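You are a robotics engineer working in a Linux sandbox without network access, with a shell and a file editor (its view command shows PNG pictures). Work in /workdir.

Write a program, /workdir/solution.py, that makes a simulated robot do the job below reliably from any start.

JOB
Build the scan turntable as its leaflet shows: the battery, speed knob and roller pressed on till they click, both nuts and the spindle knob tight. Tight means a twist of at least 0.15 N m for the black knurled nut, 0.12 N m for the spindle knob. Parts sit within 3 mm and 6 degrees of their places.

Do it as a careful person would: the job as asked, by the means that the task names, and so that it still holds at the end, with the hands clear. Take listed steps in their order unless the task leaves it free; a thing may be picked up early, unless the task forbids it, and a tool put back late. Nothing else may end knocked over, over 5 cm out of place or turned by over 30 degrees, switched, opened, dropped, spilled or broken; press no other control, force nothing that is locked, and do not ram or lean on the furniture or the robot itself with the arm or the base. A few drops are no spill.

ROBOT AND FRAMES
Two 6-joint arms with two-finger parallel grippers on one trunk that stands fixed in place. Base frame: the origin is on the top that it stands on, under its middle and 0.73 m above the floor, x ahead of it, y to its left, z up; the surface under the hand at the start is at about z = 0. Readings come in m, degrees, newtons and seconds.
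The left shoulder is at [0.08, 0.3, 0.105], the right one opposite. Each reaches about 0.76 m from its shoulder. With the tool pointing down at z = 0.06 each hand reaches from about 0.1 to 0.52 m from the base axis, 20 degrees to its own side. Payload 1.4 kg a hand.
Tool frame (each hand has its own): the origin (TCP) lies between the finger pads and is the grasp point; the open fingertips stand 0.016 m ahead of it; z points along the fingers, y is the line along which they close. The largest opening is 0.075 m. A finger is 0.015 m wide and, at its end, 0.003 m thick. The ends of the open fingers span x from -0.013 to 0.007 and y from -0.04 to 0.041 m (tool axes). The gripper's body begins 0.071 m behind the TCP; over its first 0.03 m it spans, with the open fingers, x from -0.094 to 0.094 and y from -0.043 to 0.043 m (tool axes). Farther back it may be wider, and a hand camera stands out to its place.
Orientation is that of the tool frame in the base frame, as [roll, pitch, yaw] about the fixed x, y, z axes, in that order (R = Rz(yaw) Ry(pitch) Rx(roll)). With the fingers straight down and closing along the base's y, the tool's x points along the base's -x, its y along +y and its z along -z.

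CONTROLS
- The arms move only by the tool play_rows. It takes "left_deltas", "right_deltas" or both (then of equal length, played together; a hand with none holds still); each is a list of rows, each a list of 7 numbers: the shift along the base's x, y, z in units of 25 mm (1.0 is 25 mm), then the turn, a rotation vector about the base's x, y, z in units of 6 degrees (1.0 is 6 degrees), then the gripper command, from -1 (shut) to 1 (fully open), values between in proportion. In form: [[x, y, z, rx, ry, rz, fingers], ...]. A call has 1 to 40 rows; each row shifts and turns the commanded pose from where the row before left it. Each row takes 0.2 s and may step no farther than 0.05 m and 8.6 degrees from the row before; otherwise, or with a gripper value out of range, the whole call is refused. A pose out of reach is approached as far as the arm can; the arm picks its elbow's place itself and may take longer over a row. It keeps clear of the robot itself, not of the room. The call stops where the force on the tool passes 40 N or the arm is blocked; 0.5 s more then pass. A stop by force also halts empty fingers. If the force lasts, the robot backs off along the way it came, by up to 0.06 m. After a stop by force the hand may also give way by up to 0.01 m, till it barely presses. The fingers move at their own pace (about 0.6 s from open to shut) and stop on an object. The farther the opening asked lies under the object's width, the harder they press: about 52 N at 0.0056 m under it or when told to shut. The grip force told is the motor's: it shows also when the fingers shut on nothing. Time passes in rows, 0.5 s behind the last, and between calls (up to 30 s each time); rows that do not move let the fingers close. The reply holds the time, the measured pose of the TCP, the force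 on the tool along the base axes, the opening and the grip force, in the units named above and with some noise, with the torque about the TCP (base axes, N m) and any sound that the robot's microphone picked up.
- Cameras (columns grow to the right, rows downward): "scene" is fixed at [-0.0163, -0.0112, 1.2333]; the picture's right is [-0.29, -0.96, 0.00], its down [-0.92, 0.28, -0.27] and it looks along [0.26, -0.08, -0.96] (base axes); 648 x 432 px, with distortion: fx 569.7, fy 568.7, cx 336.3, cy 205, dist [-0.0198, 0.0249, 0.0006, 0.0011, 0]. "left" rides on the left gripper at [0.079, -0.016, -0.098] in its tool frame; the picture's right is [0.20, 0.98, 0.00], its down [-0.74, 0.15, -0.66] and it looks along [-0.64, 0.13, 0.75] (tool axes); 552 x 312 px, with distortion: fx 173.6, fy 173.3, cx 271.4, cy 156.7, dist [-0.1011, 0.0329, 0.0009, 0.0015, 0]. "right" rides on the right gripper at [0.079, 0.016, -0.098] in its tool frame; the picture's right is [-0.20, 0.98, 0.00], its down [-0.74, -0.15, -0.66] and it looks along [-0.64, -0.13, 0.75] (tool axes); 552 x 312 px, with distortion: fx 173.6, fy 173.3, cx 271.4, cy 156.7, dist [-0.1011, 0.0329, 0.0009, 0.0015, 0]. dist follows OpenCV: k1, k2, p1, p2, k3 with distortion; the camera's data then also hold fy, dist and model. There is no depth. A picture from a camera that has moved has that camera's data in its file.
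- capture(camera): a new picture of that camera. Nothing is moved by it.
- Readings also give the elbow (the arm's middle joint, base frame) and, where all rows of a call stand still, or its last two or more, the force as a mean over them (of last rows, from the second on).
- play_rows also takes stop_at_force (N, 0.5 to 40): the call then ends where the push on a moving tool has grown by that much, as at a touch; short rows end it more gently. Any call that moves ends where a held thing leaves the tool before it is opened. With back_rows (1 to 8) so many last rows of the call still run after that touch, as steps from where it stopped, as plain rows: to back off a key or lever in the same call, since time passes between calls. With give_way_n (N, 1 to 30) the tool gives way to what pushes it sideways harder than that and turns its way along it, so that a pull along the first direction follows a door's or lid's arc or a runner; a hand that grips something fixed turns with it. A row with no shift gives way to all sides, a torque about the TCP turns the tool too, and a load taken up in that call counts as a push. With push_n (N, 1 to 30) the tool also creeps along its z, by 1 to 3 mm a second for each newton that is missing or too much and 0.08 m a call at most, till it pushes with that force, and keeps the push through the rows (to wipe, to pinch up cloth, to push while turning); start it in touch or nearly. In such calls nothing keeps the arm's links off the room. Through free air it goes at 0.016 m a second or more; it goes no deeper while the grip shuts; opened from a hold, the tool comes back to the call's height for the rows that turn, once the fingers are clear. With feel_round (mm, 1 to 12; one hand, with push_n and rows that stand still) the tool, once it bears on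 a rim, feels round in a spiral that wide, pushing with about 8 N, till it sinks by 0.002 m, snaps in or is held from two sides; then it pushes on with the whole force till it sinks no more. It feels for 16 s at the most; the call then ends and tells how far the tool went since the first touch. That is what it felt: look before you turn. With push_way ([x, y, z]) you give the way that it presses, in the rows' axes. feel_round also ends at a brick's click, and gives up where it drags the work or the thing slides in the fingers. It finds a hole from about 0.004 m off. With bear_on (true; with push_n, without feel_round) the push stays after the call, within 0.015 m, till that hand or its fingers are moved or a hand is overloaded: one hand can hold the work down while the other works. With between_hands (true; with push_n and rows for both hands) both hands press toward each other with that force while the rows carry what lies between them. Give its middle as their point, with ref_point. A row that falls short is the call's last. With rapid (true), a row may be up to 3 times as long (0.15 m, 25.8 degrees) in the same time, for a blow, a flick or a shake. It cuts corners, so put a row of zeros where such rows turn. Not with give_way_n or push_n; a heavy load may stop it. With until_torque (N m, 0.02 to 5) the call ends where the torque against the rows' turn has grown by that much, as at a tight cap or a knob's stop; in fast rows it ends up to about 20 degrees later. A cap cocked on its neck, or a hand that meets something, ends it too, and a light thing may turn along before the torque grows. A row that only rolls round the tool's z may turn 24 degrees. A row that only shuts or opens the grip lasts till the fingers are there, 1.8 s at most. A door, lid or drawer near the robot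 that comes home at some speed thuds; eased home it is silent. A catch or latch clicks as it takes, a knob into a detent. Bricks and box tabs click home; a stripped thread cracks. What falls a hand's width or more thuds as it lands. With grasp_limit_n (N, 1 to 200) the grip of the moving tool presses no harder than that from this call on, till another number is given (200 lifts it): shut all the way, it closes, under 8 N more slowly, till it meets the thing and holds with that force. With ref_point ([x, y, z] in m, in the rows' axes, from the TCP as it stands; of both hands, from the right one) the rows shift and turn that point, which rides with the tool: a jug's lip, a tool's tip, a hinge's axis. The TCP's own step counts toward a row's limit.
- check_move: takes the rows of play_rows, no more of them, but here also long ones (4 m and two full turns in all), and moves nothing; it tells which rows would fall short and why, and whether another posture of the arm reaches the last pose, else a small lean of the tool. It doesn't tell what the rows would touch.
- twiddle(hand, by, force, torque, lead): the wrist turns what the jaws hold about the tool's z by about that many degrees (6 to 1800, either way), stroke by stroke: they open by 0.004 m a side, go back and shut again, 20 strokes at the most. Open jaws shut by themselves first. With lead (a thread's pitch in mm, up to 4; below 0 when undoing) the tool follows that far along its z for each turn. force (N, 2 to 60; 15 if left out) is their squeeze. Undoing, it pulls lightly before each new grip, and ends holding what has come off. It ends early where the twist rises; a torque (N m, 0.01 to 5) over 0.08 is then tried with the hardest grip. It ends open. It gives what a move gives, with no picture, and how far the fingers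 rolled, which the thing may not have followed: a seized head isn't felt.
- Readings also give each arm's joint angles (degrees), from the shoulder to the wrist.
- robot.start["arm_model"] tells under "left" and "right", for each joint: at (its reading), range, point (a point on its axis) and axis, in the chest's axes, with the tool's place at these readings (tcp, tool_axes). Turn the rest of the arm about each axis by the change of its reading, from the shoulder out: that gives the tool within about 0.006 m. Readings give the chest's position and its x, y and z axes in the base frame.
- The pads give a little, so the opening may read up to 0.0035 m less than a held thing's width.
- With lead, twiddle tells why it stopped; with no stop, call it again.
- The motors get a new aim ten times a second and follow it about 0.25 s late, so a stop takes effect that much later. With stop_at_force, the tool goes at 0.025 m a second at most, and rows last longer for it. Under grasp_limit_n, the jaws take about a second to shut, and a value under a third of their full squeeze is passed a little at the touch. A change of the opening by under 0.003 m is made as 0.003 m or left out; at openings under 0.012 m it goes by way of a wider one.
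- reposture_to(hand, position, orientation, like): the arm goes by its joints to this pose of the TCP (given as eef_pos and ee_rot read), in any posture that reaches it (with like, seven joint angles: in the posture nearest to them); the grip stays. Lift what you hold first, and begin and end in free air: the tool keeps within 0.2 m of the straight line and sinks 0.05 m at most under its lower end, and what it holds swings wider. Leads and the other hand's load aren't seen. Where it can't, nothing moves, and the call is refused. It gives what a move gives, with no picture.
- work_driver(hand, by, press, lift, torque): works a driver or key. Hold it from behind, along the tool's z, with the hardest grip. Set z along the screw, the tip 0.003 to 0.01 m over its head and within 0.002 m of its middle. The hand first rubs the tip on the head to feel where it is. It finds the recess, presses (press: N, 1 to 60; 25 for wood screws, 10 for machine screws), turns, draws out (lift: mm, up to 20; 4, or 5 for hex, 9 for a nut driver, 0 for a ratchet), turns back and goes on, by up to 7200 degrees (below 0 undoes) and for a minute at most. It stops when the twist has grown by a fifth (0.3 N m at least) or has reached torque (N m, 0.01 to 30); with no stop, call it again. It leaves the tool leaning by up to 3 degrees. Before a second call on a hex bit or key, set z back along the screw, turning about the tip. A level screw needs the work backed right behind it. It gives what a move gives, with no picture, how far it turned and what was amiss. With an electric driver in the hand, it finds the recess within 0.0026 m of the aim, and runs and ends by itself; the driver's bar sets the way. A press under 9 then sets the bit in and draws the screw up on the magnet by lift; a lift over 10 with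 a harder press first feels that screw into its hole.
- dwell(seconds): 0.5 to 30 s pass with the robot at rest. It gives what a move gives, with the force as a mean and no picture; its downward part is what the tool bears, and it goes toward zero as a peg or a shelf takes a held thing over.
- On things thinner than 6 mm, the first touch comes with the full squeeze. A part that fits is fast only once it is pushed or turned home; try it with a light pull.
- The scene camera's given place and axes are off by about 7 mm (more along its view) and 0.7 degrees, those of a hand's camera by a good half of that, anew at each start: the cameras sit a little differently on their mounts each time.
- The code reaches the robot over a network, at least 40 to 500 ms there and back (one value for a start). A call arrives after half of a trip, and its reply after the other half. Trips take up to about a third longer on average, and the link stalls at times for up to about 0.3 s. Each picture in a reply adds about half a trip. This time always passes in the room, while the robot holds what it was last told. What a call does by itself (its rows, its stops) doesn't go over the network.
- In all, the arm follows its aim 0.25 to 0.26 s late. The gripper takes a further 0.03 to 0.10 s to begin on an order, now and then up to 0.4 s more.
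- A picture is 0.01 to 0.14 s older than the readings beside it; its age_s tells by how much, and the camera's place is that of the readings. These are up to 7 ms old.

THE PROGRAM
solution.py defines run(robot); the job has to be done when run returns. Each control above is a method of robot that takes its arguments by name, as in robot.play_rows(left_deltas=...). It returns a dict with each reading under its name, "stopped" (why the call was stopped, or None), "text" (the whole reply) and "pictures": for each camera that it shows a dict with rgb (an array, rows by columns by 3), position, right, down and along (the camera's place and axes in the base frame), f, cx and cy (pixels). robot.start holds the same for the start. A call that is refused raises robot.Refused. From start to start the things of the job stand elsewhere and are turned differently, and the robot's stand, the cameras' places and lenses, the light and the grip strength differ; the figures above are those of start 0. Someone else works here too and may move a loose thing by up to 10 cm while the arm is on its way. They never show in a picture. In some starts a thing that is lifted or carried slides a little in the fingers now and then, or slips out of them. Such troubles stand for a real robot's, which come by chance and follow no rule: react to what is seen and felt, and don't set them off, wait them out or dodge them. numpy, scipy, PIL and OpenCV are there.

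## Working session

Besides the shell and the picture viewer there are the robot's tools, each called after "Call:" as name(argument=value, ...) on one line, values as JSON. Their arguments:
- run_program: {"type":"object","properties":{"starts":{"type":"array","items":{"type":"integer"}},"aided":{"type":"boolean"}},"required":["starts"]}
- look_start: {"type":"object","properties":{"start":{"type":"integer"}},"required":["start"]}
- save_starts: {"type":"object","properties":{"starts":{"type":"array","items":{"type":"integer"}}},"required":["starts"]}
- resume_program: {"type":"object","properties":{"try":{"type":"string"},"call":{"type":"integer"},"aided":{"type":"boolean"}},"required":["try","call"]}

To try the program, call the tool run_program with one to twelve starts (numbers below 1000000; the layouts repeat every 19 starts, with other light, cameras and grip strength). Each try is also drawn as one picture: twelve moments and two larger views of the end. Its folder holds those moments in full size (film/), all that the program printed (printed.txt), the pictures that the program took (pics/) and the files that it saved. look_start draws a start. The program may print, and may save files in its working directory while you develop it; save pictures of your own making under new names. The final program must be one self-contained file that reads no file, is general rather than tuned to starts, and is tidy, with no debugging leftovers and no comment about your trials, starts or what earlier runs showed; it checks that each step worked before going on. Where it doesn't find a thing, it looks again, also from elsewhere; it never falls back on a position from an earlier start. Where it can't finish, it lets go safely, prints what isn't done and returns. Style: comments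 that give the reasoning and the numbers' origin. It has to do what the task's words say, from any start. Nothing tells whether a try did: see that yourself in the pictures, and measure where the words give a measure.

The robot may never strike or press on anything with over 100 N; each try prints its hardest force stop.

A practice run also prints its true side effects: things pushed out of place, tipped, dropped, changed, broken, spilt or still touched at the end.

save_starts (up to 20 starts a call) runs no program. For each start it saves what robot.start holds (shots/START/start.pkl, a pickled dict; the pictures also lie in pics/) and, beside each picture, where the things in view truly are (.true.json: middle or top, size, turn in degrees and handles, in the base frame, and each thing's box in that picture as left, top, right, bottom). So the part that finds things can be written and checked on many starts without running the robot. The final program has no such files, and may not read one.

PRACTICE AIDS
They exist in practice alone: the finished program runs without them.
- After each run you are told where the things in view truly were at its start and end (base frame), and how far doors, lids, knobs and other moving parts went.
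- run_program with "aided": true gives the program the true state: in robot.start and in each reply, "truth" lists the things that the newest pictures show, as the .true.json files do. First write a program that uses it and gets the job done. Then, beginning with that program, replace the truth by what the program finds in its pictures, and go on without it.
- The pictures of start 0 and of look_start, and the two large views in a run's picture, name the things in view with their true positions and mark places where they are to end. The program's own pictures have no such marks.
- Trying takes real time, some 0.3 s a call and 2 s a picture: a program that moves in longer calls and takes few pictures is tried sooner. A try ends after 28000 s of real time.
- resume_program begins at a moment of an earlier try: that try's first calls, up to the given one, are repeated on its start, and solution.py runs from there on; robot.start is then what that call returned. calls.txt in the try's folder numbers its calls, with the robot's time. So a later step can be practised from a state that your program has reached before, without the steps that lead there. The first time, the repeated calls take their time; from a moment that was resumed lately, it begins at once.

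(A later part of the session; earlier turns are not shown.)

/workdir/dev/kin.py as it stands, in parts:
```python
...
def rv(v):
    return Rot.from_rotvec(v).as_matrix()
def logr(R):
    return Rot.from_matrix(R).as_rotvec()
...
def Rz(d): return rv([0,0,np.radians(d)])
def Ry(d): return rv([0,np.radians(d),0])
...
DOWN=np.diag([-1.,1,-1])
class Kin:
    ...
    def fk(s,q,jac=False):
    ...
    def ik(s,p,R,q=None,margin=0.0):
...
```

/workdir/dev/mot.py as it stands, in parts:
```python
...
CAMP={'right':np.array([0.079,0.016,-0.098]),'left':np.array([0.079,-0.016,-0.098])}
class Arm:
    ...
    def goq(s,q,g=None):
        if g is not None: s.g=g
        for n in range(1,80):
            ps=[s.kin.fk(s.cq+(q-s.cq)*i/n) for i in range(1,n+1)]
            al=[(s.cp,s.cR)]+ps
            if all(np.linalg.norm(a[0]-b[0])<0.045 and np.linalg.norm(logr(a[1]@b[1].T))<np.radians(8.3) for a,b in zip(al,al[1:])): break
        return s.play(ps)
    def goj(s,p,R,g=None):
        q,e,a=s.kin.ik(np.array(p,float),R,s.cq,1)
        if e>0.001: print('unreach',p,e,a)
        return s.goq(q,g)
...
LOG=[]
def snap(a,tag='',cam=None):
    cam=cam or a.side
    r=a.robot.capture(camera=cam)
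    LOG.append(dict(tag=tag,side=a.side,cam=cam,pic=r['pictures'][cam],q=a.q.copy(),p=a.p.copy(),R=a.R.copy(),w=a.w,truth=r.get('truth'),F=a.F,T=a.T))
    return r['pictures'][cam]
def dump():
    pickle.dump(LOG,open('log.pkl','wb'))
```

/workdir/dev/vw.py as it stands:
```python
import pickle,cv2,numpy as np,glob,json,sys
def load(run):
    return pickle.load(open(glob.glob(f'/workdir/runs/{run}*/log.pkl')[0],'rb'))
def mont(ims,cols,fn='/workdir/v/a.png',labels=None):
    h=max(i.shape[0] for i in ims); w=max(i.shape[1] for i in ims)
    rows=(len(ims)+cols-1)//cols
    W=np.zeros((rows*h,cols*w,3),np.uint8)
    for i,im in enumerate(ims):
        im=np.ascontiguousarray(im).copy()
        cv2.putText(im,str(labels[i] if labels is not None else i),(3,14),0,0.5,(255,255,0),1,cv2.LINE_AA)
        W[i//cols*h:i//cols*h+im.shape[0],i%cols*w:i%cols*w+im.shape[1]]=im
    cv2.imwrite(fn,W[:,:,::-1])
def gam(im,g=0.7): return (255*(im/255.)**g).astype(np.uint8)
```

View /workdir/v/a.png

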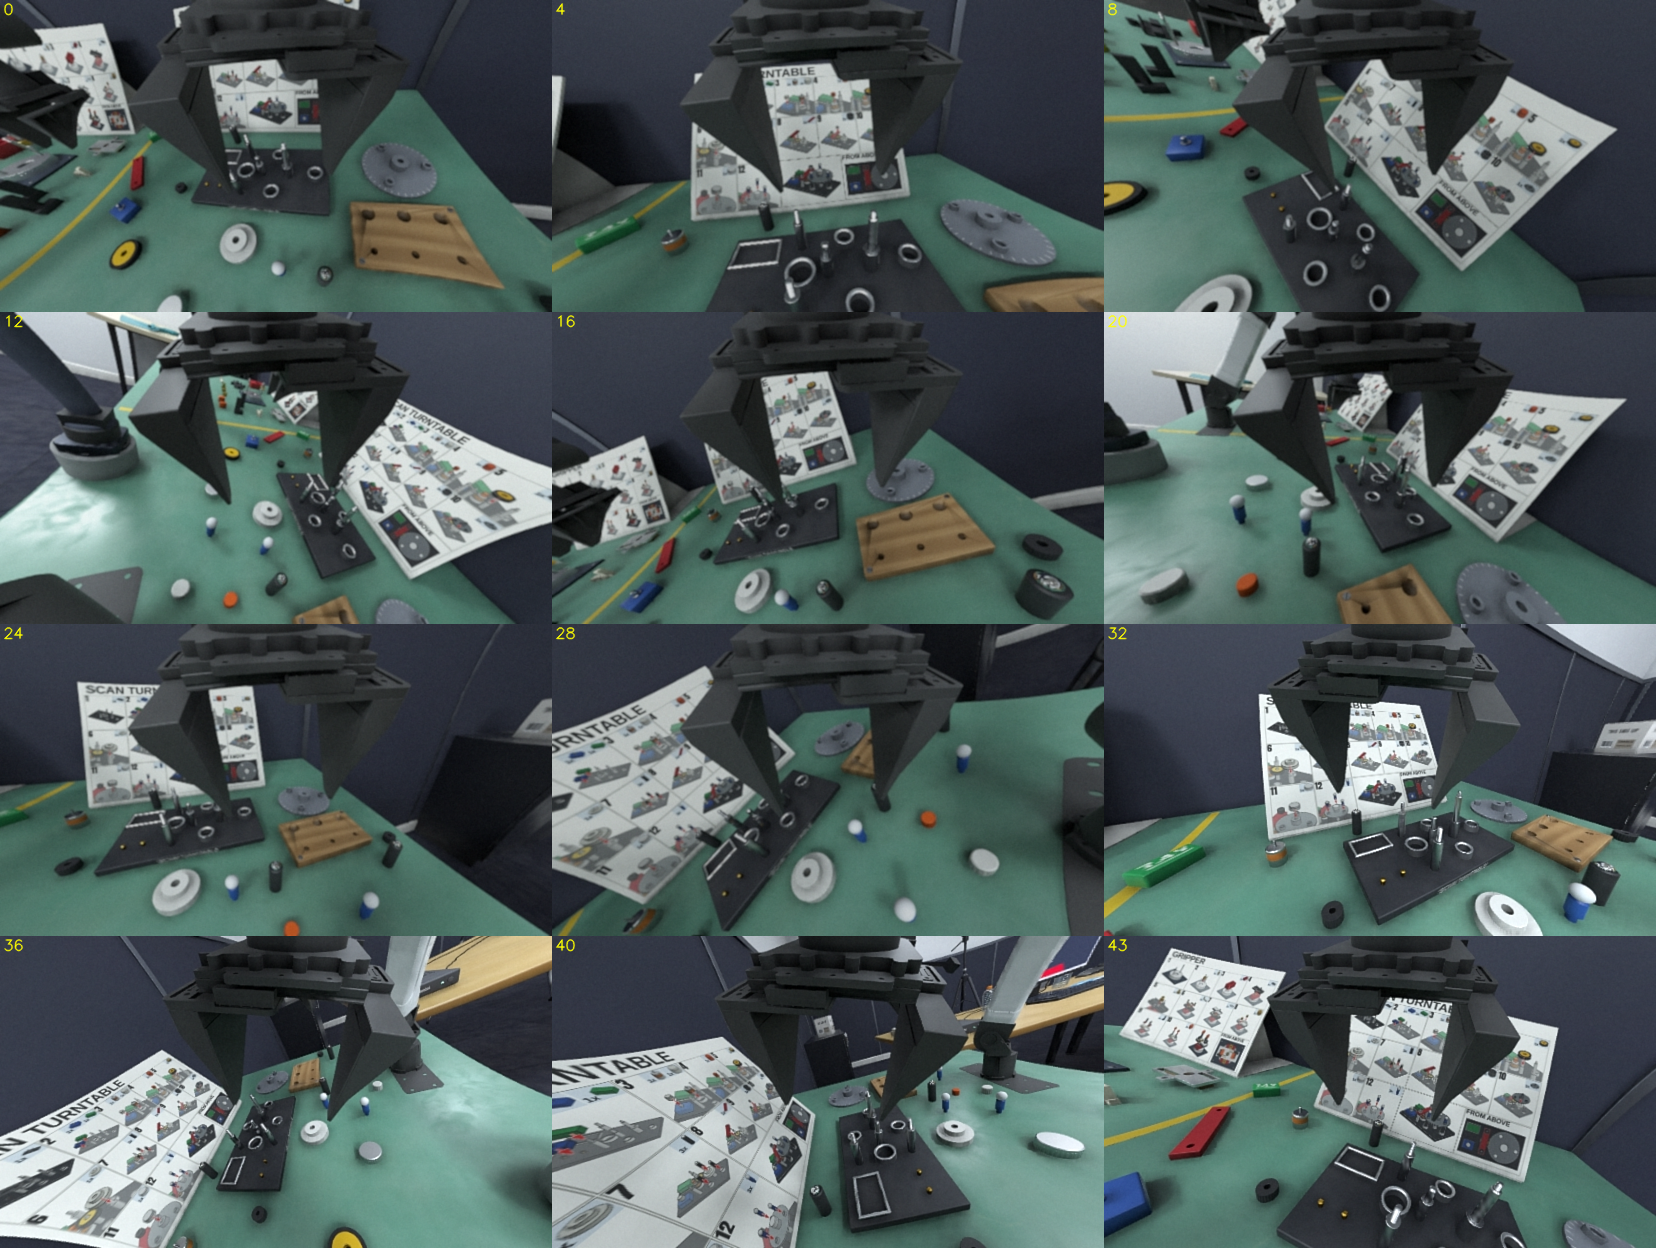

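```bash
cd /workdir/dev && cat > col.py <<'EOF'
def hand_pts(side):
    pts=[]
    for sg in (-1,1):
        for z,y,r in [(0.012,0.039,0.005),(0,0.041,0.008),(-0.02,0.045,0.013),(-0.04,0.048,0.018),(-0.06,0.05,0.022)]:
            pts.append((0,sg*y,z,r))
    for x in (-0.07,-0.035,0,0.035,0.07):
        for y in (-0.025,0.025): pts.append((x,y,-0.09,0.025))
    pts.append((*(CAMP[side]+np.array([0.006,0,-0.007])),0.022))
    return np.array(pts)
def clear(side,p,R,things):
    h=hand_pts(side); P=p+h[:,:3]@R.T; d=(P[:,2]-h[:,3]).min()
    d=min(d,(-(P[:,0]-0.535)*0.868+P[:,2]*0.495-h[:,3]).min())
    d=min(d,(np.hypot(P[:,0]+0.02,P[:,1])-0.07-h[:,3]).min())
    for y in (-0.3,0.3): d=min(d,(np.hypot(P[:,0]-0.06,P[:,1]-y)-0.07-h[:,3]).min())
    for t in things:
        L=(P-np.array(t['centre']))@Rz(t['yaw']); s=np.array(t['size'])/2
        if t['name']=='turntable base':
            for c,s in [((0,0,-0.04),(0.125,0.07,0.016)),((0.005,0,0),(0.06,0.055,0.05))]:
                d=min(d,(np.linalg.norm(np.maximum(np.abs(L-c)-s,0),axis=1)-h[:,3]).min())
        else: d=min(d,(np.linalg.norm(np.maximum(np.abs(L)-s,0),axis=1)-h[:,3]).min())
    return d
def safe_go(a,q,things):
    def ok(q0,q1): return min(clear(a.side,*a.kin.fk(q0+(q1-q0)*t),things) for t in np.linspace(0,1,14))>0.012
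    if not ok(a.cq,q):
        via=[]
        for qq in [a.cq,q]:
            p,R=a.kin.fk(qq); p[2]=max(p[2],0.17); p[0]=min(p[0],0.5)
            via.append(a.kin.ik(p,R,qq,2)[0])
        for v in via: a.goq(v)
    a.goq(q)
EOF
cat > e4.py <<'EOF'
def run(robot):
    t0=time.time()
    rng=np.random.default_rng(1)
    A={s:Arm(robot,s) for s in ['right','left']}
    home=lambda s:(np.array([0.2,(-1 if s=='right' else 1)*0.45,0.2]),Rz((-1 if s=='right' else 1)*45)@Ry(-20)@DOWN)
    for s in A:
        A[s].goj([0.33,(-1 if s=='right' else 1)*0.3,0.2],Ry(-20)@DOWN); A[s].goj(*home(s))
    snap(A['left'],cam='scene'); things=LOG[-1]['truth']
    # look at each other's gripper
    for yaw in (0,90):
        A['right'].goj([0.3,-0.1,0.2],Rz(60)@Ry(-40)@DOWN)
        A['left'].goj([0.33,0.13,0.15],Rz(-30+yaw)@DOWN); snap(A['right'],'grip')
    for s in A: A[s].goj(*home(s))
    b=[t for t in things if t['name']=='turntable base'][0]
    tg=[(t['name'],np.array(t['centre']),t['size'][0]) for t in things if t is not b]
    tg+=[('spindle knob',np.array([0.18,-0.075,0.01]),0.03)][:0]
    seen=set(); tg=[t for t in tg if not (t[0] in seen or seen.add(t[0]))]
    for nm,l in [('pins',(-0.09,-0.03,0.01)),('frame',(-0.09,0.04,0.01)),('stud',(-0.03,-0.04,0.05)),('mid',(0,0,0.03)),('spindle',(0.05,0,0.05))]:
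        tg.append((nm,np.array([*b['centre'][:2],0])+Rz(b['yaw'])@np.array(l),0.05))
    for side in A:
        a=A[side]; sg=-1 if side=='right' else 1
        for nm,c,sz in tg:
            if (c[1]>0.0)!=(side=='left'): continue
            for el in (15,35,60):
                best=None
                for it in range(4000):
                    az=rng.uniform(0,360); e=el+rng.uniform(-7,7); dist=rng.uniform(0.05,0.15)+max(0,sz-0.04)*0.5
                    if best and dist>best[0]: continue
                    cam=c+dist*(Rz(az)@Ry(-e)@np.array([-1,0,0.]))*np.array([1,1,-1])
                    R=Rz(az+rng.uniform(-35,35))@Ry(-rng.uniform(0,75))@DOWN
                    d=R.T@(c-cam); d/=np.linalg.norm(d)
                    if d@np.array([-0.42,0,0.907])<0.92 or d[0]<-0.5: continue
                    p=cam-R@CAMP[side]
                    if clear(side,p,R,things)<0.018: continue
                    q,er,an=a.kin.ik(p,R,None,3)
                    if er>0.0005: continue
                    best=(dist,q)
                if best:
                    safe_go(a,best[1],things); snap(a,nm); LOG[-1]['c']=c
        p,R=a.kin.fk(a.cq); p[2]=max(p[2],0.16); a.goq(a.kin.ik(p,R,a.cq,2)[0])
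        a.goj(*home(side))
    dump(); print('wall',time.time()-t0)
EOF
cat kin.py mot.py col.py e4.py > ../solution.py
```

```text
(no output)
```

Call:
run_program(starts=[17], aided=true)

```text
start 17: the program ran to its end; ended at 213 s after 123 calls; force stops 0; side effects: none; picture: runs/006_start17/film.png
truly, at the start (base frame, m): turntable base middle [0.411, -0.149, 0.048], turned -90.0 degrees; speed controller middle [0.308, 0.113, 0.016], turned 73.0 degrees; can motor middle [0.489, 0.072, 0.02], turned 13.0 degrees; idler wheel middle [0.239, 0.048, 0.006], turned 179.0 degrees; drum wheel middle [0.284, -0.14, 0.011], turned -24.0 degrees; ball post middle [0.514, -0.06, 0.026], turned 32.0 degrees; ball post middle [0.228, -0.448, 0.026], turned -156.0 degrees; ball post middle [0.254, -0.265, 0.026], turned -17.0 degrees; motor bridge middle [0.404, 0.17, 0.005], turned -50.0 degrees; scan platter middle [0.445, -0.401, 0.011], turned -93.0 degrees; marker peg middle [0.256, -0.21, 0.022], turned 82.0 degrees; marker peg middle [0.178, -0.167, 0.022], turned -138.0 degrees; battery pack middle [0.537, 0.204, 0.01], turned -38.0 degrees; speed knob middle [0.139, -0.24, 0.008], turned -20.0 degrees; drive roller middle [0.196, -0.265, 0.007], turned -54.0 degrees; black knurled nut middle [0.368, 0.015, 0.008], turned -48.0 degrees
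truly, at the end (base frame, m): turntable base middle [0.411, -0.149, 0.048], turned -90.0 degrees; speed controller middle [0.308, 0.113, 0.016], turned 73.0 degrees; can motor middle [0.489, 0.072, 0.02], turned 13.0 degrees; idler wheel middle [0.239, 0.048, 0.006], turned 179.0 degrees; drum wheel middle [0.284, -0.14, 0.011], turned -24.0 degrees; ball post middle [0.514, -0.06, 0.026], turned 32.0 degrees; ball post middle [0.228, -0.448, 0.026], turned -156.0 degrees; ball post middle [0.254, -0.265, 0.026], turned -17.0 degrees; motor bridge middle [0.404, 0.17, 0.005], turned -50.0 degrees; scan platter middle [0.445, -0.401, 0.011], turned -93.0 degrees; marker peg middle [0.256, -0.21, 0.022], turned 82.0 degrees; marker peg middle [0.182, -0.355, 0.022], turned 99.0 degrees; marker peg middle [0.178, -0.167, 0.022], turned -138.0 degrees; battery pack middle [0.537, 0.204, 0.01], turned -38.0 degrees; speed knob middle [0.139, -0.24, 0.008], turned -20.0 degrees; drive roller middle [0.196, -0.265, 0.007], turned -54.0 degrees
wall 96.45133924484253
```

```bash
cd /workdir/dev && cat >> vw.py <<'EOF'
def proj(c,P):
    d=np.asarray(P,float)-c['position']; z=d@c['along']; x=d@c['right']/z; y=d@c['down']/z
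    r2=x*x+y*y; k=c['dist']; g=1+k[0]*r2+k[1]*r2*r2
    return np.stack([(x*g+2*k[2]*x*y+k[3]*(r2+2*x*x))*c['f']+c['cx'],(y*g+k[2]*(r2+2*y*y)+2*k[3]*x*y)*c['fy']+c['cy']],-1)
def virt(c,T,half,n=270):
    z=np.array(T)-c['position']; D=np.linalg.norm(z); z=z/D
    x=np.cross(z,[0,0,1.]); x/=np.linalg.norm(x); y=np.cross(z,x)
    g=(np.arange(n)-(n-1)/2)/n*2*half
    P=np.array(T)+g[None,:,None]*x+g[:,None,None]*y
    uv=proj(c,P).astype('f4')
    return cv2.remap(c['rgb'],uv[...,0],uv[...,1],cv2.INTER_CUBIC)
EOF
python3 -c "
from vw import *
L=load('006_start17')
print([(i,l['tag']) for i,l in enumerate(L)])
mont([cv2.resize(gam(L[i]['pic']['rgb'][::-1,::-1],0.6),None,fx=1.5,fy=1.5) for i in (1,2)],2,'/workdir/v/b.png')
S=[(i,l) for i,l in enumerate(L) if 'c' in l]
hs={'scan platter':0.075,'motor bridge':0.06,'pins':0.035,'frame':0.045,'stud':0.05,'mid':0.06,'spindle':0.06}
mont([gam(virt(l['pic'],l['c'],hs.get(l['tag'],0.036))) for i,l in S[:24]],6,labels=[f'{i} {l[\"tag\"]}' for i,l in S[:24]])
mont([gam(virt(l['pic'],l['c'],hs.get(l['tag'],0.036))) for i,l in S[24:]],6,'/workdir/v/c.png',labels=[f'{i} {l[\"tag\"]}' for i,l in S[24:]])
"
```

```text
[(0, ''), (1, 'grip'), (2, 'grip'), (3, 'drum wheel'), (4, 'drum wheel'), (5, 'drum wheel'), (6, 'scan platter'), (7, 'scan platter'), (8, 'scan platter'), (9, 'marker peg'), (10, 'marker peg'), (11, 'marker peg'), (12, 'drive roller'), (13, 'drive roller'), (14, 'pins'), (15, 'frame'), (16, 'stud'), (17, 'stud'), (18, 'stud'), (19, 'spindle'), (20, 'spindle'), (21, 'spindle'), (22, 'speed controller'), (23, 'speed controller'), (24, 'speed controller'), (25, 'can motor'), (26, 'can motor'), (27, 'can motor'), (28, 'idler wheel'), (29, 'idler wheel'), (30, 'idler wheel'), (31, 'motor bridge'), (32, 'motor bridge'), (33, 'motor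 bridge'), (34, 'battery pack'), (35, 'battery pack'), (36, 'battery pack')]
```

View /workdir/v/a.png

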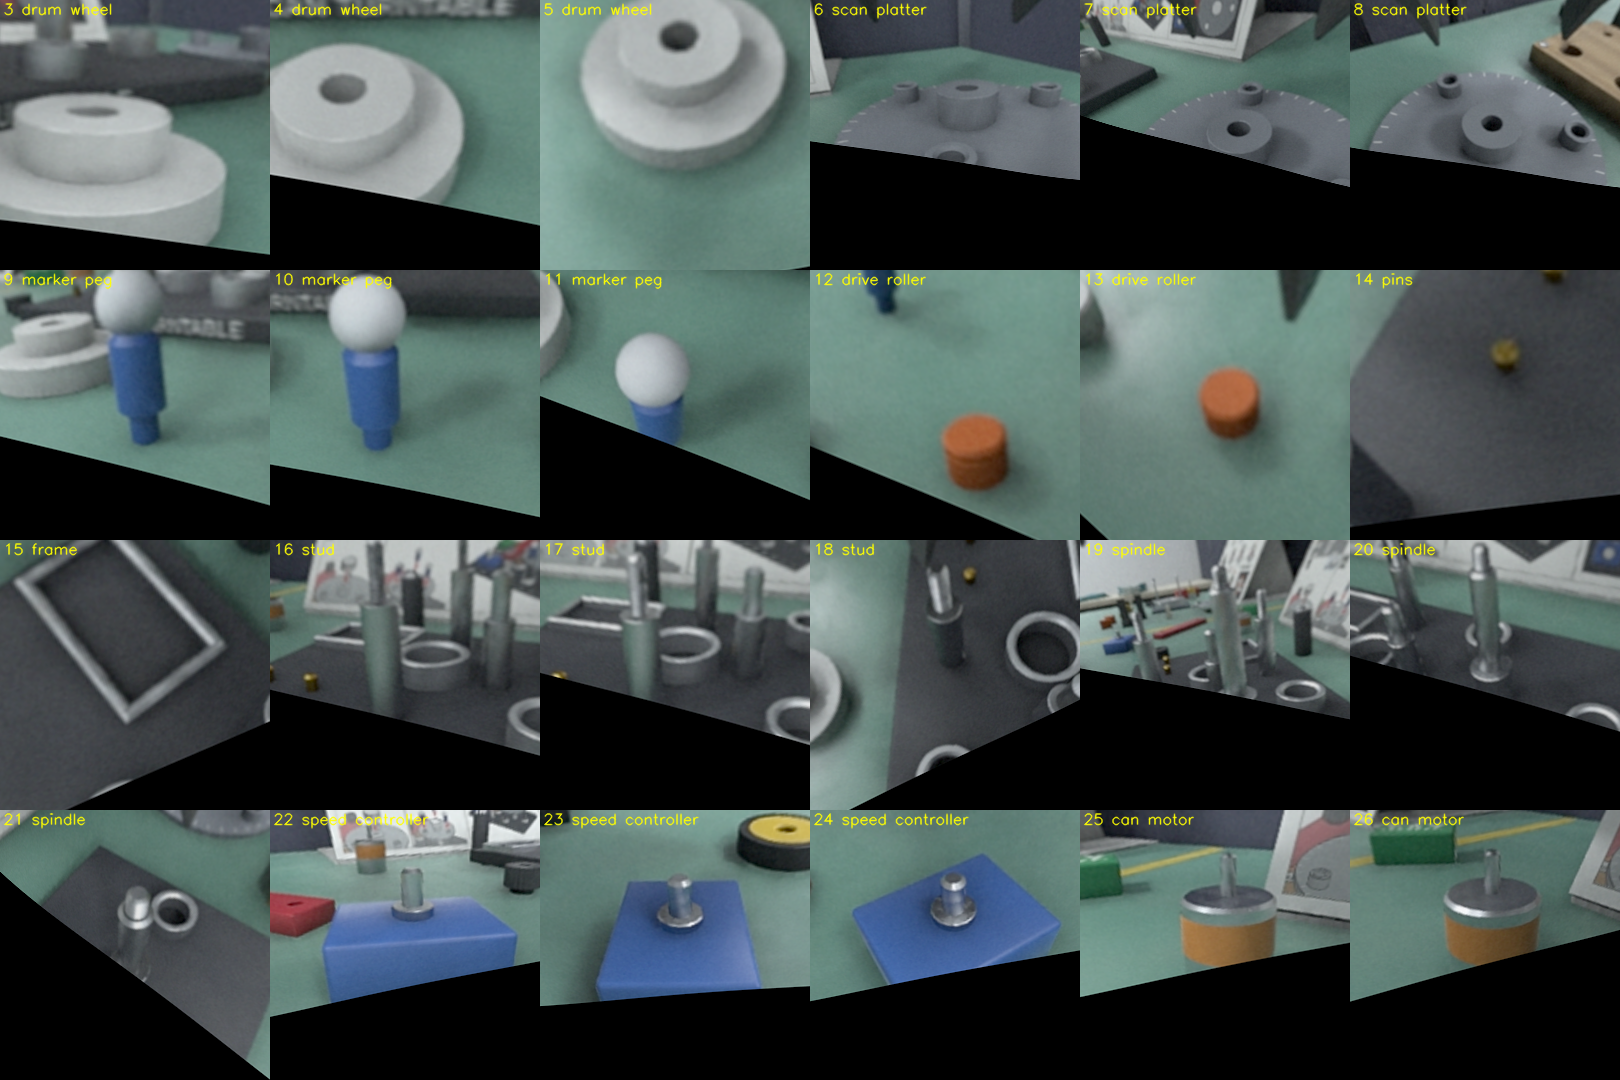

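View /workdir/v/c.png

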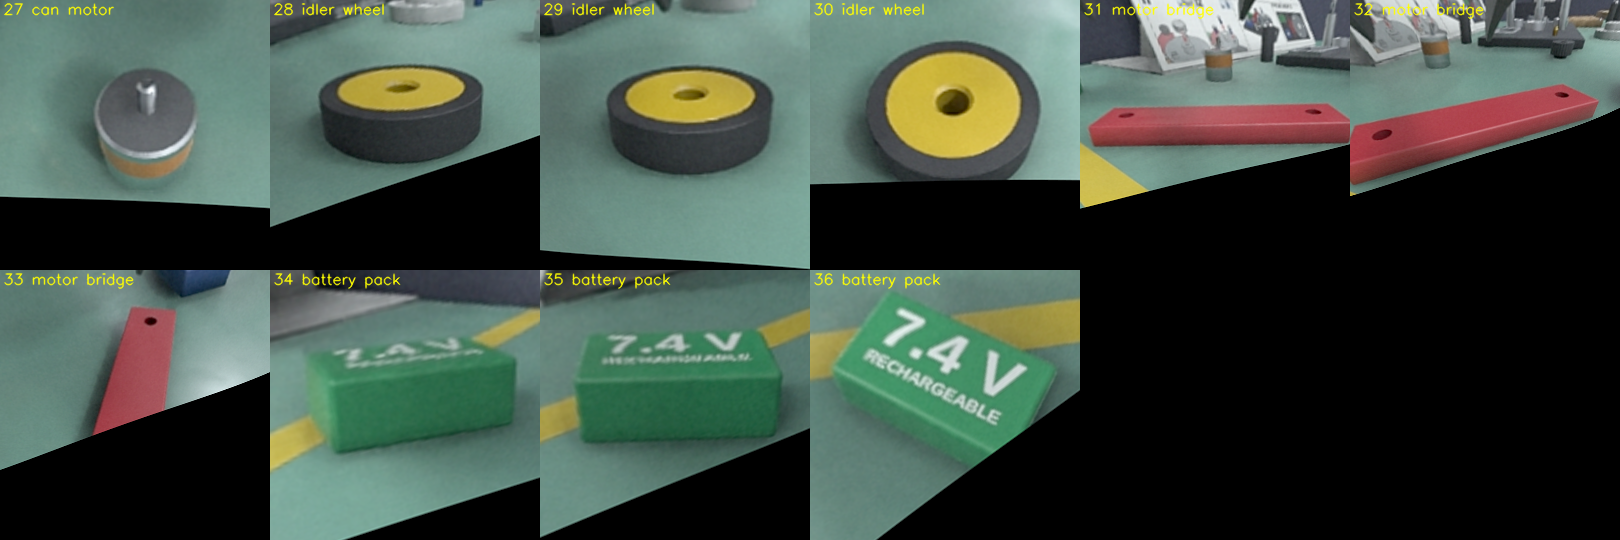

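View /workdir/v/b.png

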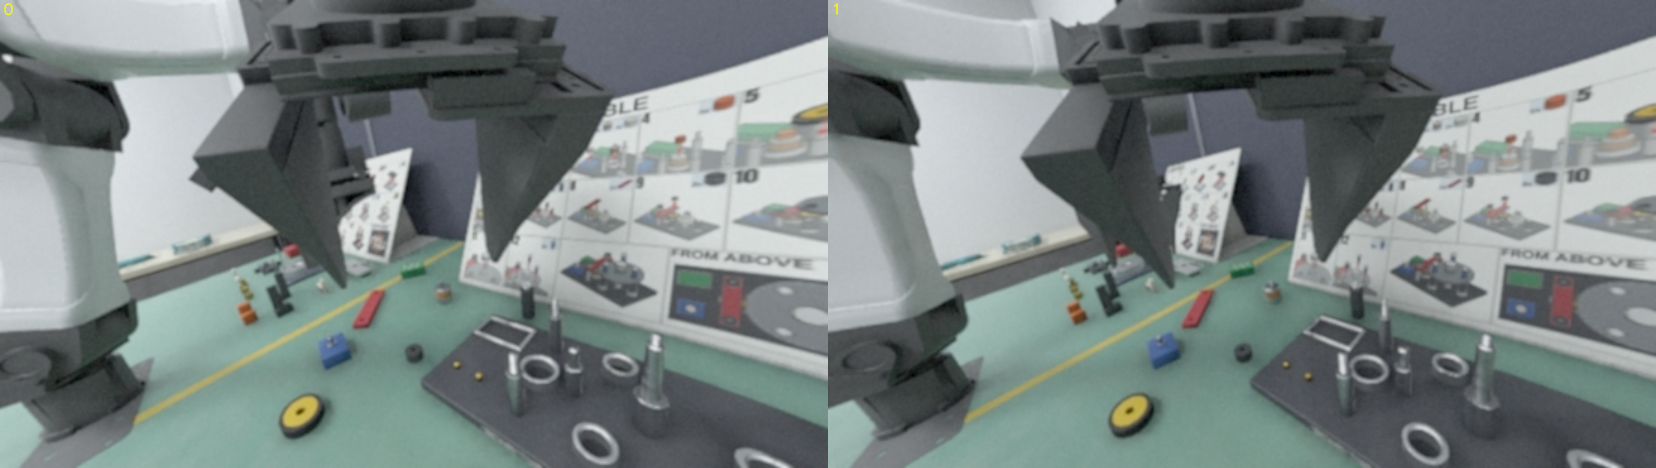

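```bash
cd /workdir/dev && cat > vis.py <<'EOF'
import numpy as np, cv2
from kin import *
MM=0.001
class View:
    def __init__(s,pic):
        s.pic=pic; s.rgb=pic['rgb']; s.h,s.w=s.rgb.shape[:2]
        u,_,vt=np.linalg.svd(np.array([pic['right'],pic['down'],pic['along']]).T); s.R=u@vt
        s.C=np.array(pic['position'],float); s.f=np.array([pic['f'],pic['fy']]); s.c=np.array([pic['cx'],pic['cy']]); s.k=np.array(pic['dist'])
        s.img=np.log(s.rgb.astype('f4')+25)
    def pix(s,L):
        z=np.maximum(L[...,2],1e-3); x=L[...,0]/z; y=L[...,1]/z; k=s.k
        r2=x*x+y*y; rr=np.minimum(r2,4); g=1+k[0]*rr+k[1]*rr*rr
        return np.stack([x*g+2*k[2]*x*y+k[3]*(rr+2*x*x),y*g+k[2]*(rr+2*y*y)+2*k[3]*x*y],-1)*s.f+s.c
    def proj(s,P): return s.pix((P-s.C)@s.R)
    def ray(s,uv):
        uv=np.asarray(uv,float)
        K=np.array([[s.f[0],0,s.c[0]],[0,s.f[1],s.c[1]],[0,0,1]])
        n=cv2.undistortPointsIter(uv.reshape(-1,1,2),K,s.k,None,None,(3,20,1e-6)).reshape(uv.shape)
        return np.concatenate([n,np.ones(uv.shape[:-1]+(1,))],-1)@s.R.T
    def hit(s,uv,z):
        d=s.ray(uv); return s.C+d*((z-s.C[2])/d[...,2])[...,None]
def samp(img,uv):
    sh=uv.shape[:-1]; m=uv.reshape(-1,sh[-1],2).astype('f4')
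    return cv2.remap(img,m,None,cv2.INTER_CUBIC,borderMode=cv2.BORDER_REPLICATE).reshape(sh+(-1,))

# primitives: ('c',x,y,r,z0,z1) cylinder, ('b',x,y,hx,hy,z0,z1) box, ('s',x,y,r,z) ball
def blocked(prims,P,C,sh=0.0004):
    D=C-P; out=np.zeros(len(P),bool); D=np.where(np.abs(D)<1e-9,1e-9,D)
    for m in prims:
        if m[0]=='s':
            O=P-[m[1],m[2],m[4]]; t=np.clip(-(O*D).sum(1)/(D*D).sum(1),0,1)
            out|=np.linalg.norm(O+t[:,None]*D,axis=1)<m[3]-sh; continue
        if m[0] not in 'cb': continue
        a=(m[-2]+sh-P[:,2])/D[:,2]; b=(m[-1]-sh-P[:,2])/D[:,2]
        t0=np.maximum(np.minimum(a,b),0); t1=np.minimum(np.maximum(a,b),1)
        O=P[:,:2]-m[1:3]
        if m[0]=='b':
            h=np.array(m[3:5])-sh; a=(-h-O)/D[:,:2]; b=(h-O)/D[:,:2]
            out|=np.maximum(t0,np.minimum(a,b).max(1))<np.minimum(t1,np.maximum(a,b).min(1))
        else:
            t=np.clip(-(O*D[:,:2]).sum(1)/(D[:,:2]**2).sum(1),t0,t1)
            out|=(t0<t1)&(np.linalg.norm(O+t[:,None]*D[:,:2],axis=1)<m[3]-sh)
    return out
def circ(x,y,r,z,n):
    a=np.arange(n)*2*np.pi/n; c,s=np.cos(a),np.sin(a)
    return np.c_[x+r*c,y+r*s,np.full(n,z)],np.c_[-s,c,0*c]
def line(A,B,n):
    A=np.array(A,float);B=np.array(B,float); t=(np.arange(n)+.5)/n
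    return A+t[:,None]*(B-A),np.tile((B-A)/np.linalg.norm(B-A),(n,1))
EOF
cat > t4.py <<'EOF'
from vis import *; from vw import *
s=pickle.load(open('../shots/2/start.pkl','rb')); v=View(s['pictures']['scene'])
cor=v.hit(np.array([(651,253),(895,302),(868,437),(619,385)])/2-.25,0.012)
c=cor.mean(0); ex=cor[1]-cor[0]+cor[2]-cor[3]; print(np.linalg.norm(ex)/2); ex/=np.linalg.norm(ex); ey=np.cross([0,0,1],ex)
for nm,uv,z in [('frame',(679,285),.016),('pin',(648,351),.016),('pin',(677,357),.016),('motor',(730,332),.024),('r1',(795,305),.022),('r2',(859,361),.022),('r3',(778,385),.022),('stud',(741,280),.055),('stud',(721,363),.055),('axle',(762,333),.04),('spindle',(814,346),.04)]:
    p=v.hit(np.array(uv)/2-.25,z)-c; print(nm,np.round([p@ex*1000,p@ey*1000],1))
L=load('006_start17')
mont([cv2.resize(gam(L[i]['pic']['rgb'][::-1,::-1],0.6)[110:,60:500],None,fx=2,fy=2,interpolation=cv2.INTER_CUBIC) for i in (16,19,20,17)],2)
EOF
python3 t4.py
```

```text
0.24566956641829582
frame [-87.7  41.4]
pin [-102.8  -31.8]
pin [-74.  -31.8]
motor [-28.6   1.4]
r1 [27.9 42.8]
r2 [99.  -0.5]
r3 [ 27.1 -40.7]
stud [-28.1  44.5]
stud [-30.1 -40.6]
axle [1.8 1.6]
spindle [52.7 -0.8]
```

View /workdir/v/a.png

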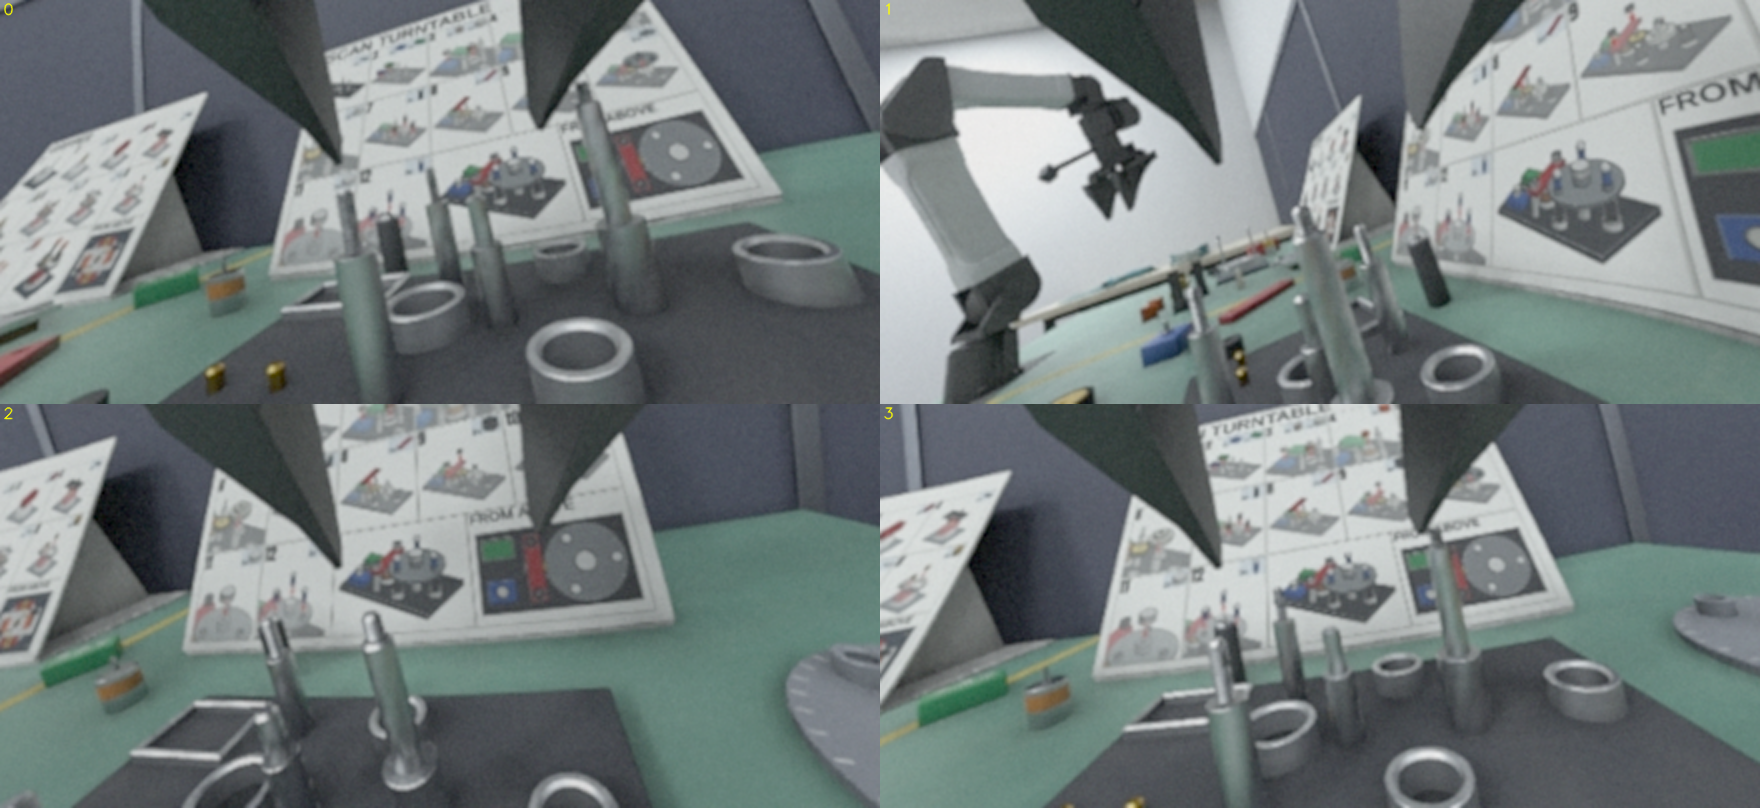

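```bash
cd /workdir/dev && cat >> vis.py <<'EOF'

def outline(prims,C,ds=0.002):
    """all edge samples (P,T,polarity) of prims; sample count depends on nominal size only via rounding"""
    Ps=[];Ts=[];Ss=[];Id=[]
    def add(pt,s,i): Ps.append(pt[0]);Ts.append(pt[1]);Ss.append(np.full(len(pt[0]),s));Id.append(np.full(len(pt[0]),i))
    for i,(m,ns,pol) in enumerate(prims):
        if m[0]=='c':
            _,x,y,r,z0,z1=m
            if ns[0]: add(circ(x,y,r,z1,ns[0]),pol[0],i)
            if ns[1]: add(circ(x,y,r,z0,ns[1]),pol[1],i)
            if ns[2]:
                d=C[:2]-[x,y]; D=max(np.linalg.norm(d),r*1.001); a=np.arctan2(d[1],d[0]); b=np.arccos(r/D)
                for sg in(-1,1):
                    q=[x+r*np.cos(a+sg*b),y+r*np.sin(a+sg*b)]
                    add(line(q+[z0],q+[z1],ns[2]),pol[2],i)
        elif m[0]=='o':
            add(circ(*m[1:],ns[0]),pol[0],i)
        elif m[0] in 'br':
            x,y,hx,hy=m[1:5]; cs=[[x-hx,y-hy],[x+hx,y-hy],[x+hx,y+hy],[x-hx,y+hy]]
            for k in range(4):
                if ns[0]: add(line(cs[k]+[m[-1]],cs[(k+1)%4]+[m[-1]],ns[k%2]),pol[0],i)
                if m[0]=='b' and len(ns)>2: add(line(cs[k]+[m[-2]],cs[(k+1)%4]+[m[-2]],ns[k%2]),pol[1],i)
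    return np.vstack(Ps),np.vstack(Ts),np.concatenate(Ss),np.concatenate(Id)
def normals(v,P,T):
    uv=v.proj(P); t=v.proj(P+T*1e-4)-uv; t/=np.linalg.norm(t,axis=1)[:,None]+1e-12
    return uv,t,np.c_[-t[:,1],t[:,0]]
def response(v,uv,t,n,pol,K,st=0.5):
    d=np.arange(-K-1,K+1.01,st)
    pr=sum(samp(v.img,uv[:,None]+d[None,:,None]*n[:,None]+o*t[:,None]) for o in(-1,0,1))/3
    k=int(round(1/st))
    g=(pr[:,2*k:]-pr[:,:-2*k])/2
    m=np.where(pol[:,None]==0,np.sqrt((g*g).mean(2)),np.maximum(0,pol[:,None]*g.mean(2)))
    return d[k:-k],m
def peaks(d,m,sig):
    pk=np.zeros_like(m); pk[:,1:-1]=np.where((m[:,1:-1]>=m[:,:-2])&(m[:,1:-1]>m[:,2:]),m[:,1:-1],0)
    j=np.clip(np.argmax(np.sqrt(pk)*np.exp(-d*d/(2*sig*sig)),1),1,len(d)-2); i=np.arange(len(m))
    a,b,c=m[i,j-1],m[i,j],m[i,j+1]
    off=d[j]+(d[1]-d[0])*np.clip(0.5*(a-c)/np.minimum(a-2*b+c,-1e-9),-1,1)
    return off,pk[i,j]
EOF
cat > bfit.py <<'EOF'
from vis import *; from vw import *
from scipy.optimize import least_squares
import copy
BP=dict(ph=10,fx=-90,fy=40,fa=29,fb=18,fi=2.5,fz=16,px=-90,py=-33,pd=15,pr=2.5,pz=16,mx=-30,mr=17,mi=13.5,mz=22,sx=50,rd=48,rr=13,ri=9.5,rz=20,
  tx=-30,ty=43,tr=6,tz=56,tr2=3,tz2=78,ax=0,ar=6,az=38,ar2=3.5,az2=56,sr=8,sz=38,sr2=5,sz2=88,sr3=3,sz3=97,hx=125,hy=70)
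def base(b):
    b=type('B',(),{k:v*MM for k,v in b.items()})
    L=[(('b',0,0,b.hx,b.hy,0,b.ph),(50,28,1),(1,1)),(('r',b.fx,b.fy,b.fa,b.fb,b.fz),(16,10),(-1,)),(('r',b.fx,b.fy,b.fa-b.fi,b.fb-b.fi,b.fz),(16,10),(1,))]
    for s in(-1,1):
        L+=[(('c',b.px+s*b.pd,b.py,b.pr,b.ph,b.pz),(6,6,2),(0,0,0))]
        L+=[(('c',b.tx,s*b.ty,b.tr,b.ph,b.tz),(10,0,12),(0,0,0)),(('c',b.tx,s*b.ty,b.tr2,b.tz,b.tz2),(6,0,6),(0,0,0))]
    for x,y,r,ri,z in [(b.mx,0,b.mr,b.mi,b.mz)]+[(b.sx+b.rd*np.cos(a),b.rd*np.sin(a),b.rr,b.ri,b.rz) for a in np.radians([0,120,240])]:
        L+=[(('c',x,y,r,b.ph,z),(28,20,3),(-1,0,0)),(('o',x,y,ri,z),(24,),(1,))]
    L+=[(('c',b.ax,0,b.ar,b.ph,b.az),(10,0,8),(0,0,0)),(('c',b.ax,0,b.ar2,b.az,b.az2),(6,0,5),(0,0,0))]
    L+=[(('c',b.sx,0,b.sr,b.ph,b.sz),(14,0,8),(0,0,0)),(('c',b.sx,0,b.sr2,b.sz,b.sz2),(8,0,12),(0,0,0)),(('c',b.sx,0,b.sr3,b.sz2,b.sz3),(6,0,3),(0,0,0))]
    return L
def gmask(L,side):
    ims=np.array([l['pic']['rgb'] for l in L if l['cam']==side and l['w']>0.07]).astype('f4').mean(3)
    sd=np.percentile(ims,92,axis=0); m=(sd<np.percentile(sd[290:,230:320],95)*1.25+8).astype(np.uint8); m[:125]=0
    return cv2.dilate(m,np.ones((9,9),np.uint8))>0
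def vis_edges(v,M,mask):
    P,T,S,I=outline(M,v.C)
    ok=~blocked([m[0] for m in M],P,v.C)&(((P-v.C)@v.R)[:,2]>0.03)
    uv=v.proj(P); ok&=(uv>4).all(1)&(uv[:,0]<v.w-5)&(uv[:,1]<v.h-5)
    ui=np.clip(uv.astype(int),0,[v.w-1,v.h-1]); ok&=~mask[ui[:,1],ui[:,0]]
    # plate: silhouette edges only (top edges whose side faces away, bottom edges whose side faces the camera)
    out=np.cross(T,[0,0,1]); front=((v.C-P)*out).sum(1)>0
    ok&=~((I==0)&(P[:,2]>0.001)&front)
    S=np.where((I==0)&front,-1*-1,S)
    return P,T,S,I,ok
def move(v,x):
    w=copy.copy(v); w.R=rv(x[:3])@v.R; w.C=v.C+x[3:]; return w
def coarse(v,M,mask,rng=8):
    best=(-1,None); L=cv2.GaussianBlur(v.img.mean(2),(0,0),1.3); G=np.dstack([cv2.Sobel(L,-1,1,0),cv2.Sobel(L,-1,0,1)])/8
    P,T,S,I,ok=vis_edges(v,M,mask*False); ok&=S!=0; P,T,S=P[ok],T[ok],S[ok]
    if len(P)<30: return v
    G[mask]=0
    g=np.radians(np.arange(-rng,rng+.1,0.6)); ax=P.mean(0)-v.C; ax/=np.linalg.norm(ax); a1=np.cross(ax,[0,0,1.]); a1/=np.linalg.norm(a1); a2=np.cross(ax,a1)
    Rs=Rot.from_rotvec((g[:,None,None]*a1+g[None,:,None]*a2).reshape(-1,3)).as_matrix()
    for roll in np.radians([-4,-2,0,2,4]):
      for sc in(-0.03,0,0.03):
        w=move(v,np.r_[ax*roll,sc*(P.mean(0)-v.C)]); _,t,n=normals(w,P,T)
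        uv=w.pix(np.einsum('ni,kij->knj',P-w.C,Rs@w.R))
        s=np.clip((cv2.remap(G,uv.astype('f4'),None,cv2.INTER_LINEAR)*n).sum(2)*S,-0.03,0.06).sum(1)
        k=s.argmax()
        if s[k]>best[0]: best=(s[k],w,Rs[k])
    w=copy.copy(best[1]); w.R=best[2]@w.R; return w
def match(v,M,mask,K):
    P,T,S,I,ok=vis_edges(v,M,mask); idx=np.where(ok)[0]
    uv,t,n=normals(v,P[ok],T[ok]); d,m=response(v,uv,t,n,S[ok],K); off,g=peaks(d,m,K/1.5)
    k=g>0.025
    return idx[k],(uv+off[:,None]*n)[k],n[k],np.minimum(g[k]/0.1,1)*np.where(S[ok][k]==0,0.6,1)
def refine(v,M,mask,Ks=(6,4,3,2,2)):
    for K in Ks:
        idx,q,n,w=match(v,M,mask,K); P=outline(M,v.C)[0][idx]
        f=lambda x:np.r_[((move(v,x).proj(P)-q)*n).sum(1)*w,x[:3]*3,x[3:]*30]
        r=least_squares(f,np.zeros(6),loss='cauchy',f_scale=K/6,x_scale=[.01]*3+[.002]*3); v=move(v,r.x)
    v.n=len(idx); v.res=np.median(np.abs(r.fun[:-6]/w)); return v
def draw(v,M,mask,sc=3):
    P,T,S,I,ok=vis_edges(v,M,mask); uv=v.proj(P[ok])
    im=cv2.resize(gam(v.rgb),None,fx=sc,fy=sc,interpolation=cv2.INTER_CUBIC)
    for u in uv: cv2.circle(im,tuple(((u+.5)*sc-.5).round().astype(int)),1,(255,0,0),-1)
    lo=np.maximum((uv.min(0)-8)*sc,0).astype(int); hi=((uv.max(0)+8)*sc).astype(int)
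    return im[lo[1]:hi[1],lo[0]:hi[0]][::-1,::-1]
def local(l,b):
    v=View(l['pic']); Rb=Rz(b['yaw']); c=np.array([*b['centre'][:2],0])
    v.R0=v.R; v.C0=v.C; v.R=Rb.T@v.R; v.C=Rb.T@(v.C-c); v.Rb=Rb; v.cb=c; v.l=l; return v
def fitrun(run,M,sel=None):
    L=load(run); out=[]
    b=[t for l in L for t in l['truth'] if t['name']=='turntable base'][0]
    masks={s:gmask(L,s) for s in('left','right')}
    for i,l in enumerate(L):
        if l['cam']=='scene' or (sel and l['tag'] not in sel): continue
        v=local(l,b); m=masks[l['cam']]
        try: w=refine(coarse(v,M,m),M,m)
        except Exception as e: print(i,e); continue
        w.mask=m; w.i=i; w.run=run; out.append(w)
    return out
if __name__=='__main__':
    M=base(BP); V=fitrun('005_start17',M)+fitrun('005_start4',M)+fitrun('006_start17',M,('stud','spindle','frame','pins','grip'))
    for w in V[::5]: print(w.run,w.i,w.n,round(w.res,2),np.round(np.degrees(logr(w.Rb@w.R@w.R0.T)),1),np.round((w.Rb@w.C+w.cb-w.C0)*1000,1))
    pickle.dump(V,open('V.pkl','wb'))
    mont([draw(w,M,w.mask)[:420,:800] for w in [V[4],V[32],V[43],V[-6]]],2)
EOF
time python3 bfit.py
```

```text
005_start17 0 510 0.57 [-1.6  4.9 -4.1] [8.9 7.4 4.7]
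005_start17 5 554 0.55 [-2.   4.7 -3.4] [13.5  1.4 -1.9]
005_start17 10 630 0.43 [-3.5  4.2 -3. ] [11.3 -0.9 -0.9]
005_start17 15 490 0.47 [ 1.4  4.7 -3.3] [ 3.8  8.9 -2.5]
005_start17 20 535 0.52 [ 2.1  6.1 -2.5] [-0.2  3.6 -9.3]
005_start17 25 523 0.45 [-4.4  2.  -4.1] [ 13.9   1.6 -10.1]
005_start17 30 704 0.45 [ 1.5 -2.2 -0.1] [-7.9  1.1 -4.9]
005_start17 35 398 0.42 [ 0.8 -1.4 -0.4] [-5.9  0.9 -3.8]
005_start17 40 526 0.41 [ 2.5  0.6 -1.8] [10.4 -5.8  2.5]
005_start4 1 700 0.4 [ 3.  -3.5  0.2] [-9.2 -5.  -4.1]
005_start4 6 675 0.44 [ 3.4 -2.8 -0.4] [-9.7 -2.6 -6. ]
005_start4 11 677 0.39 [ 4.  -1.8 -0.4] [-6.   1.2 -6.6]
005_start4 16 677 0.42 [ 3.6 -1.8  0.6] [-6.5  2.4 -1.2]
005_start4 21 596 0.39 [ 3.5  1.5 -0.1] [-7.   8.3 -4.7]
005_start4 26 643 0.42 [ 3.1 -2.4 -0.2] [-13.8   1.9  -3.4]
005_start4 31 603 0.52 [3.8 3.4 0.6] [ 9.3  8.7 -1. ]
005_start4 36 643 0.45 [2.8 1.7 0.3] [  3.3  11.  -12.9]
005_start4 41 510 0.43 [4.6 3.7 0.7] [12.   4.9 -7.1]
006_start17 14 56 0.32 [-4.6  4.4 -2.7] [ 4.6  0.7 -0. ]
006_start17 19 226 0.61 [ 1.4  6.6 -0.3] [-3.  -4.7  1.6]
real	0m53.481s
user	0m53.338s
sys	0m1.263s
```

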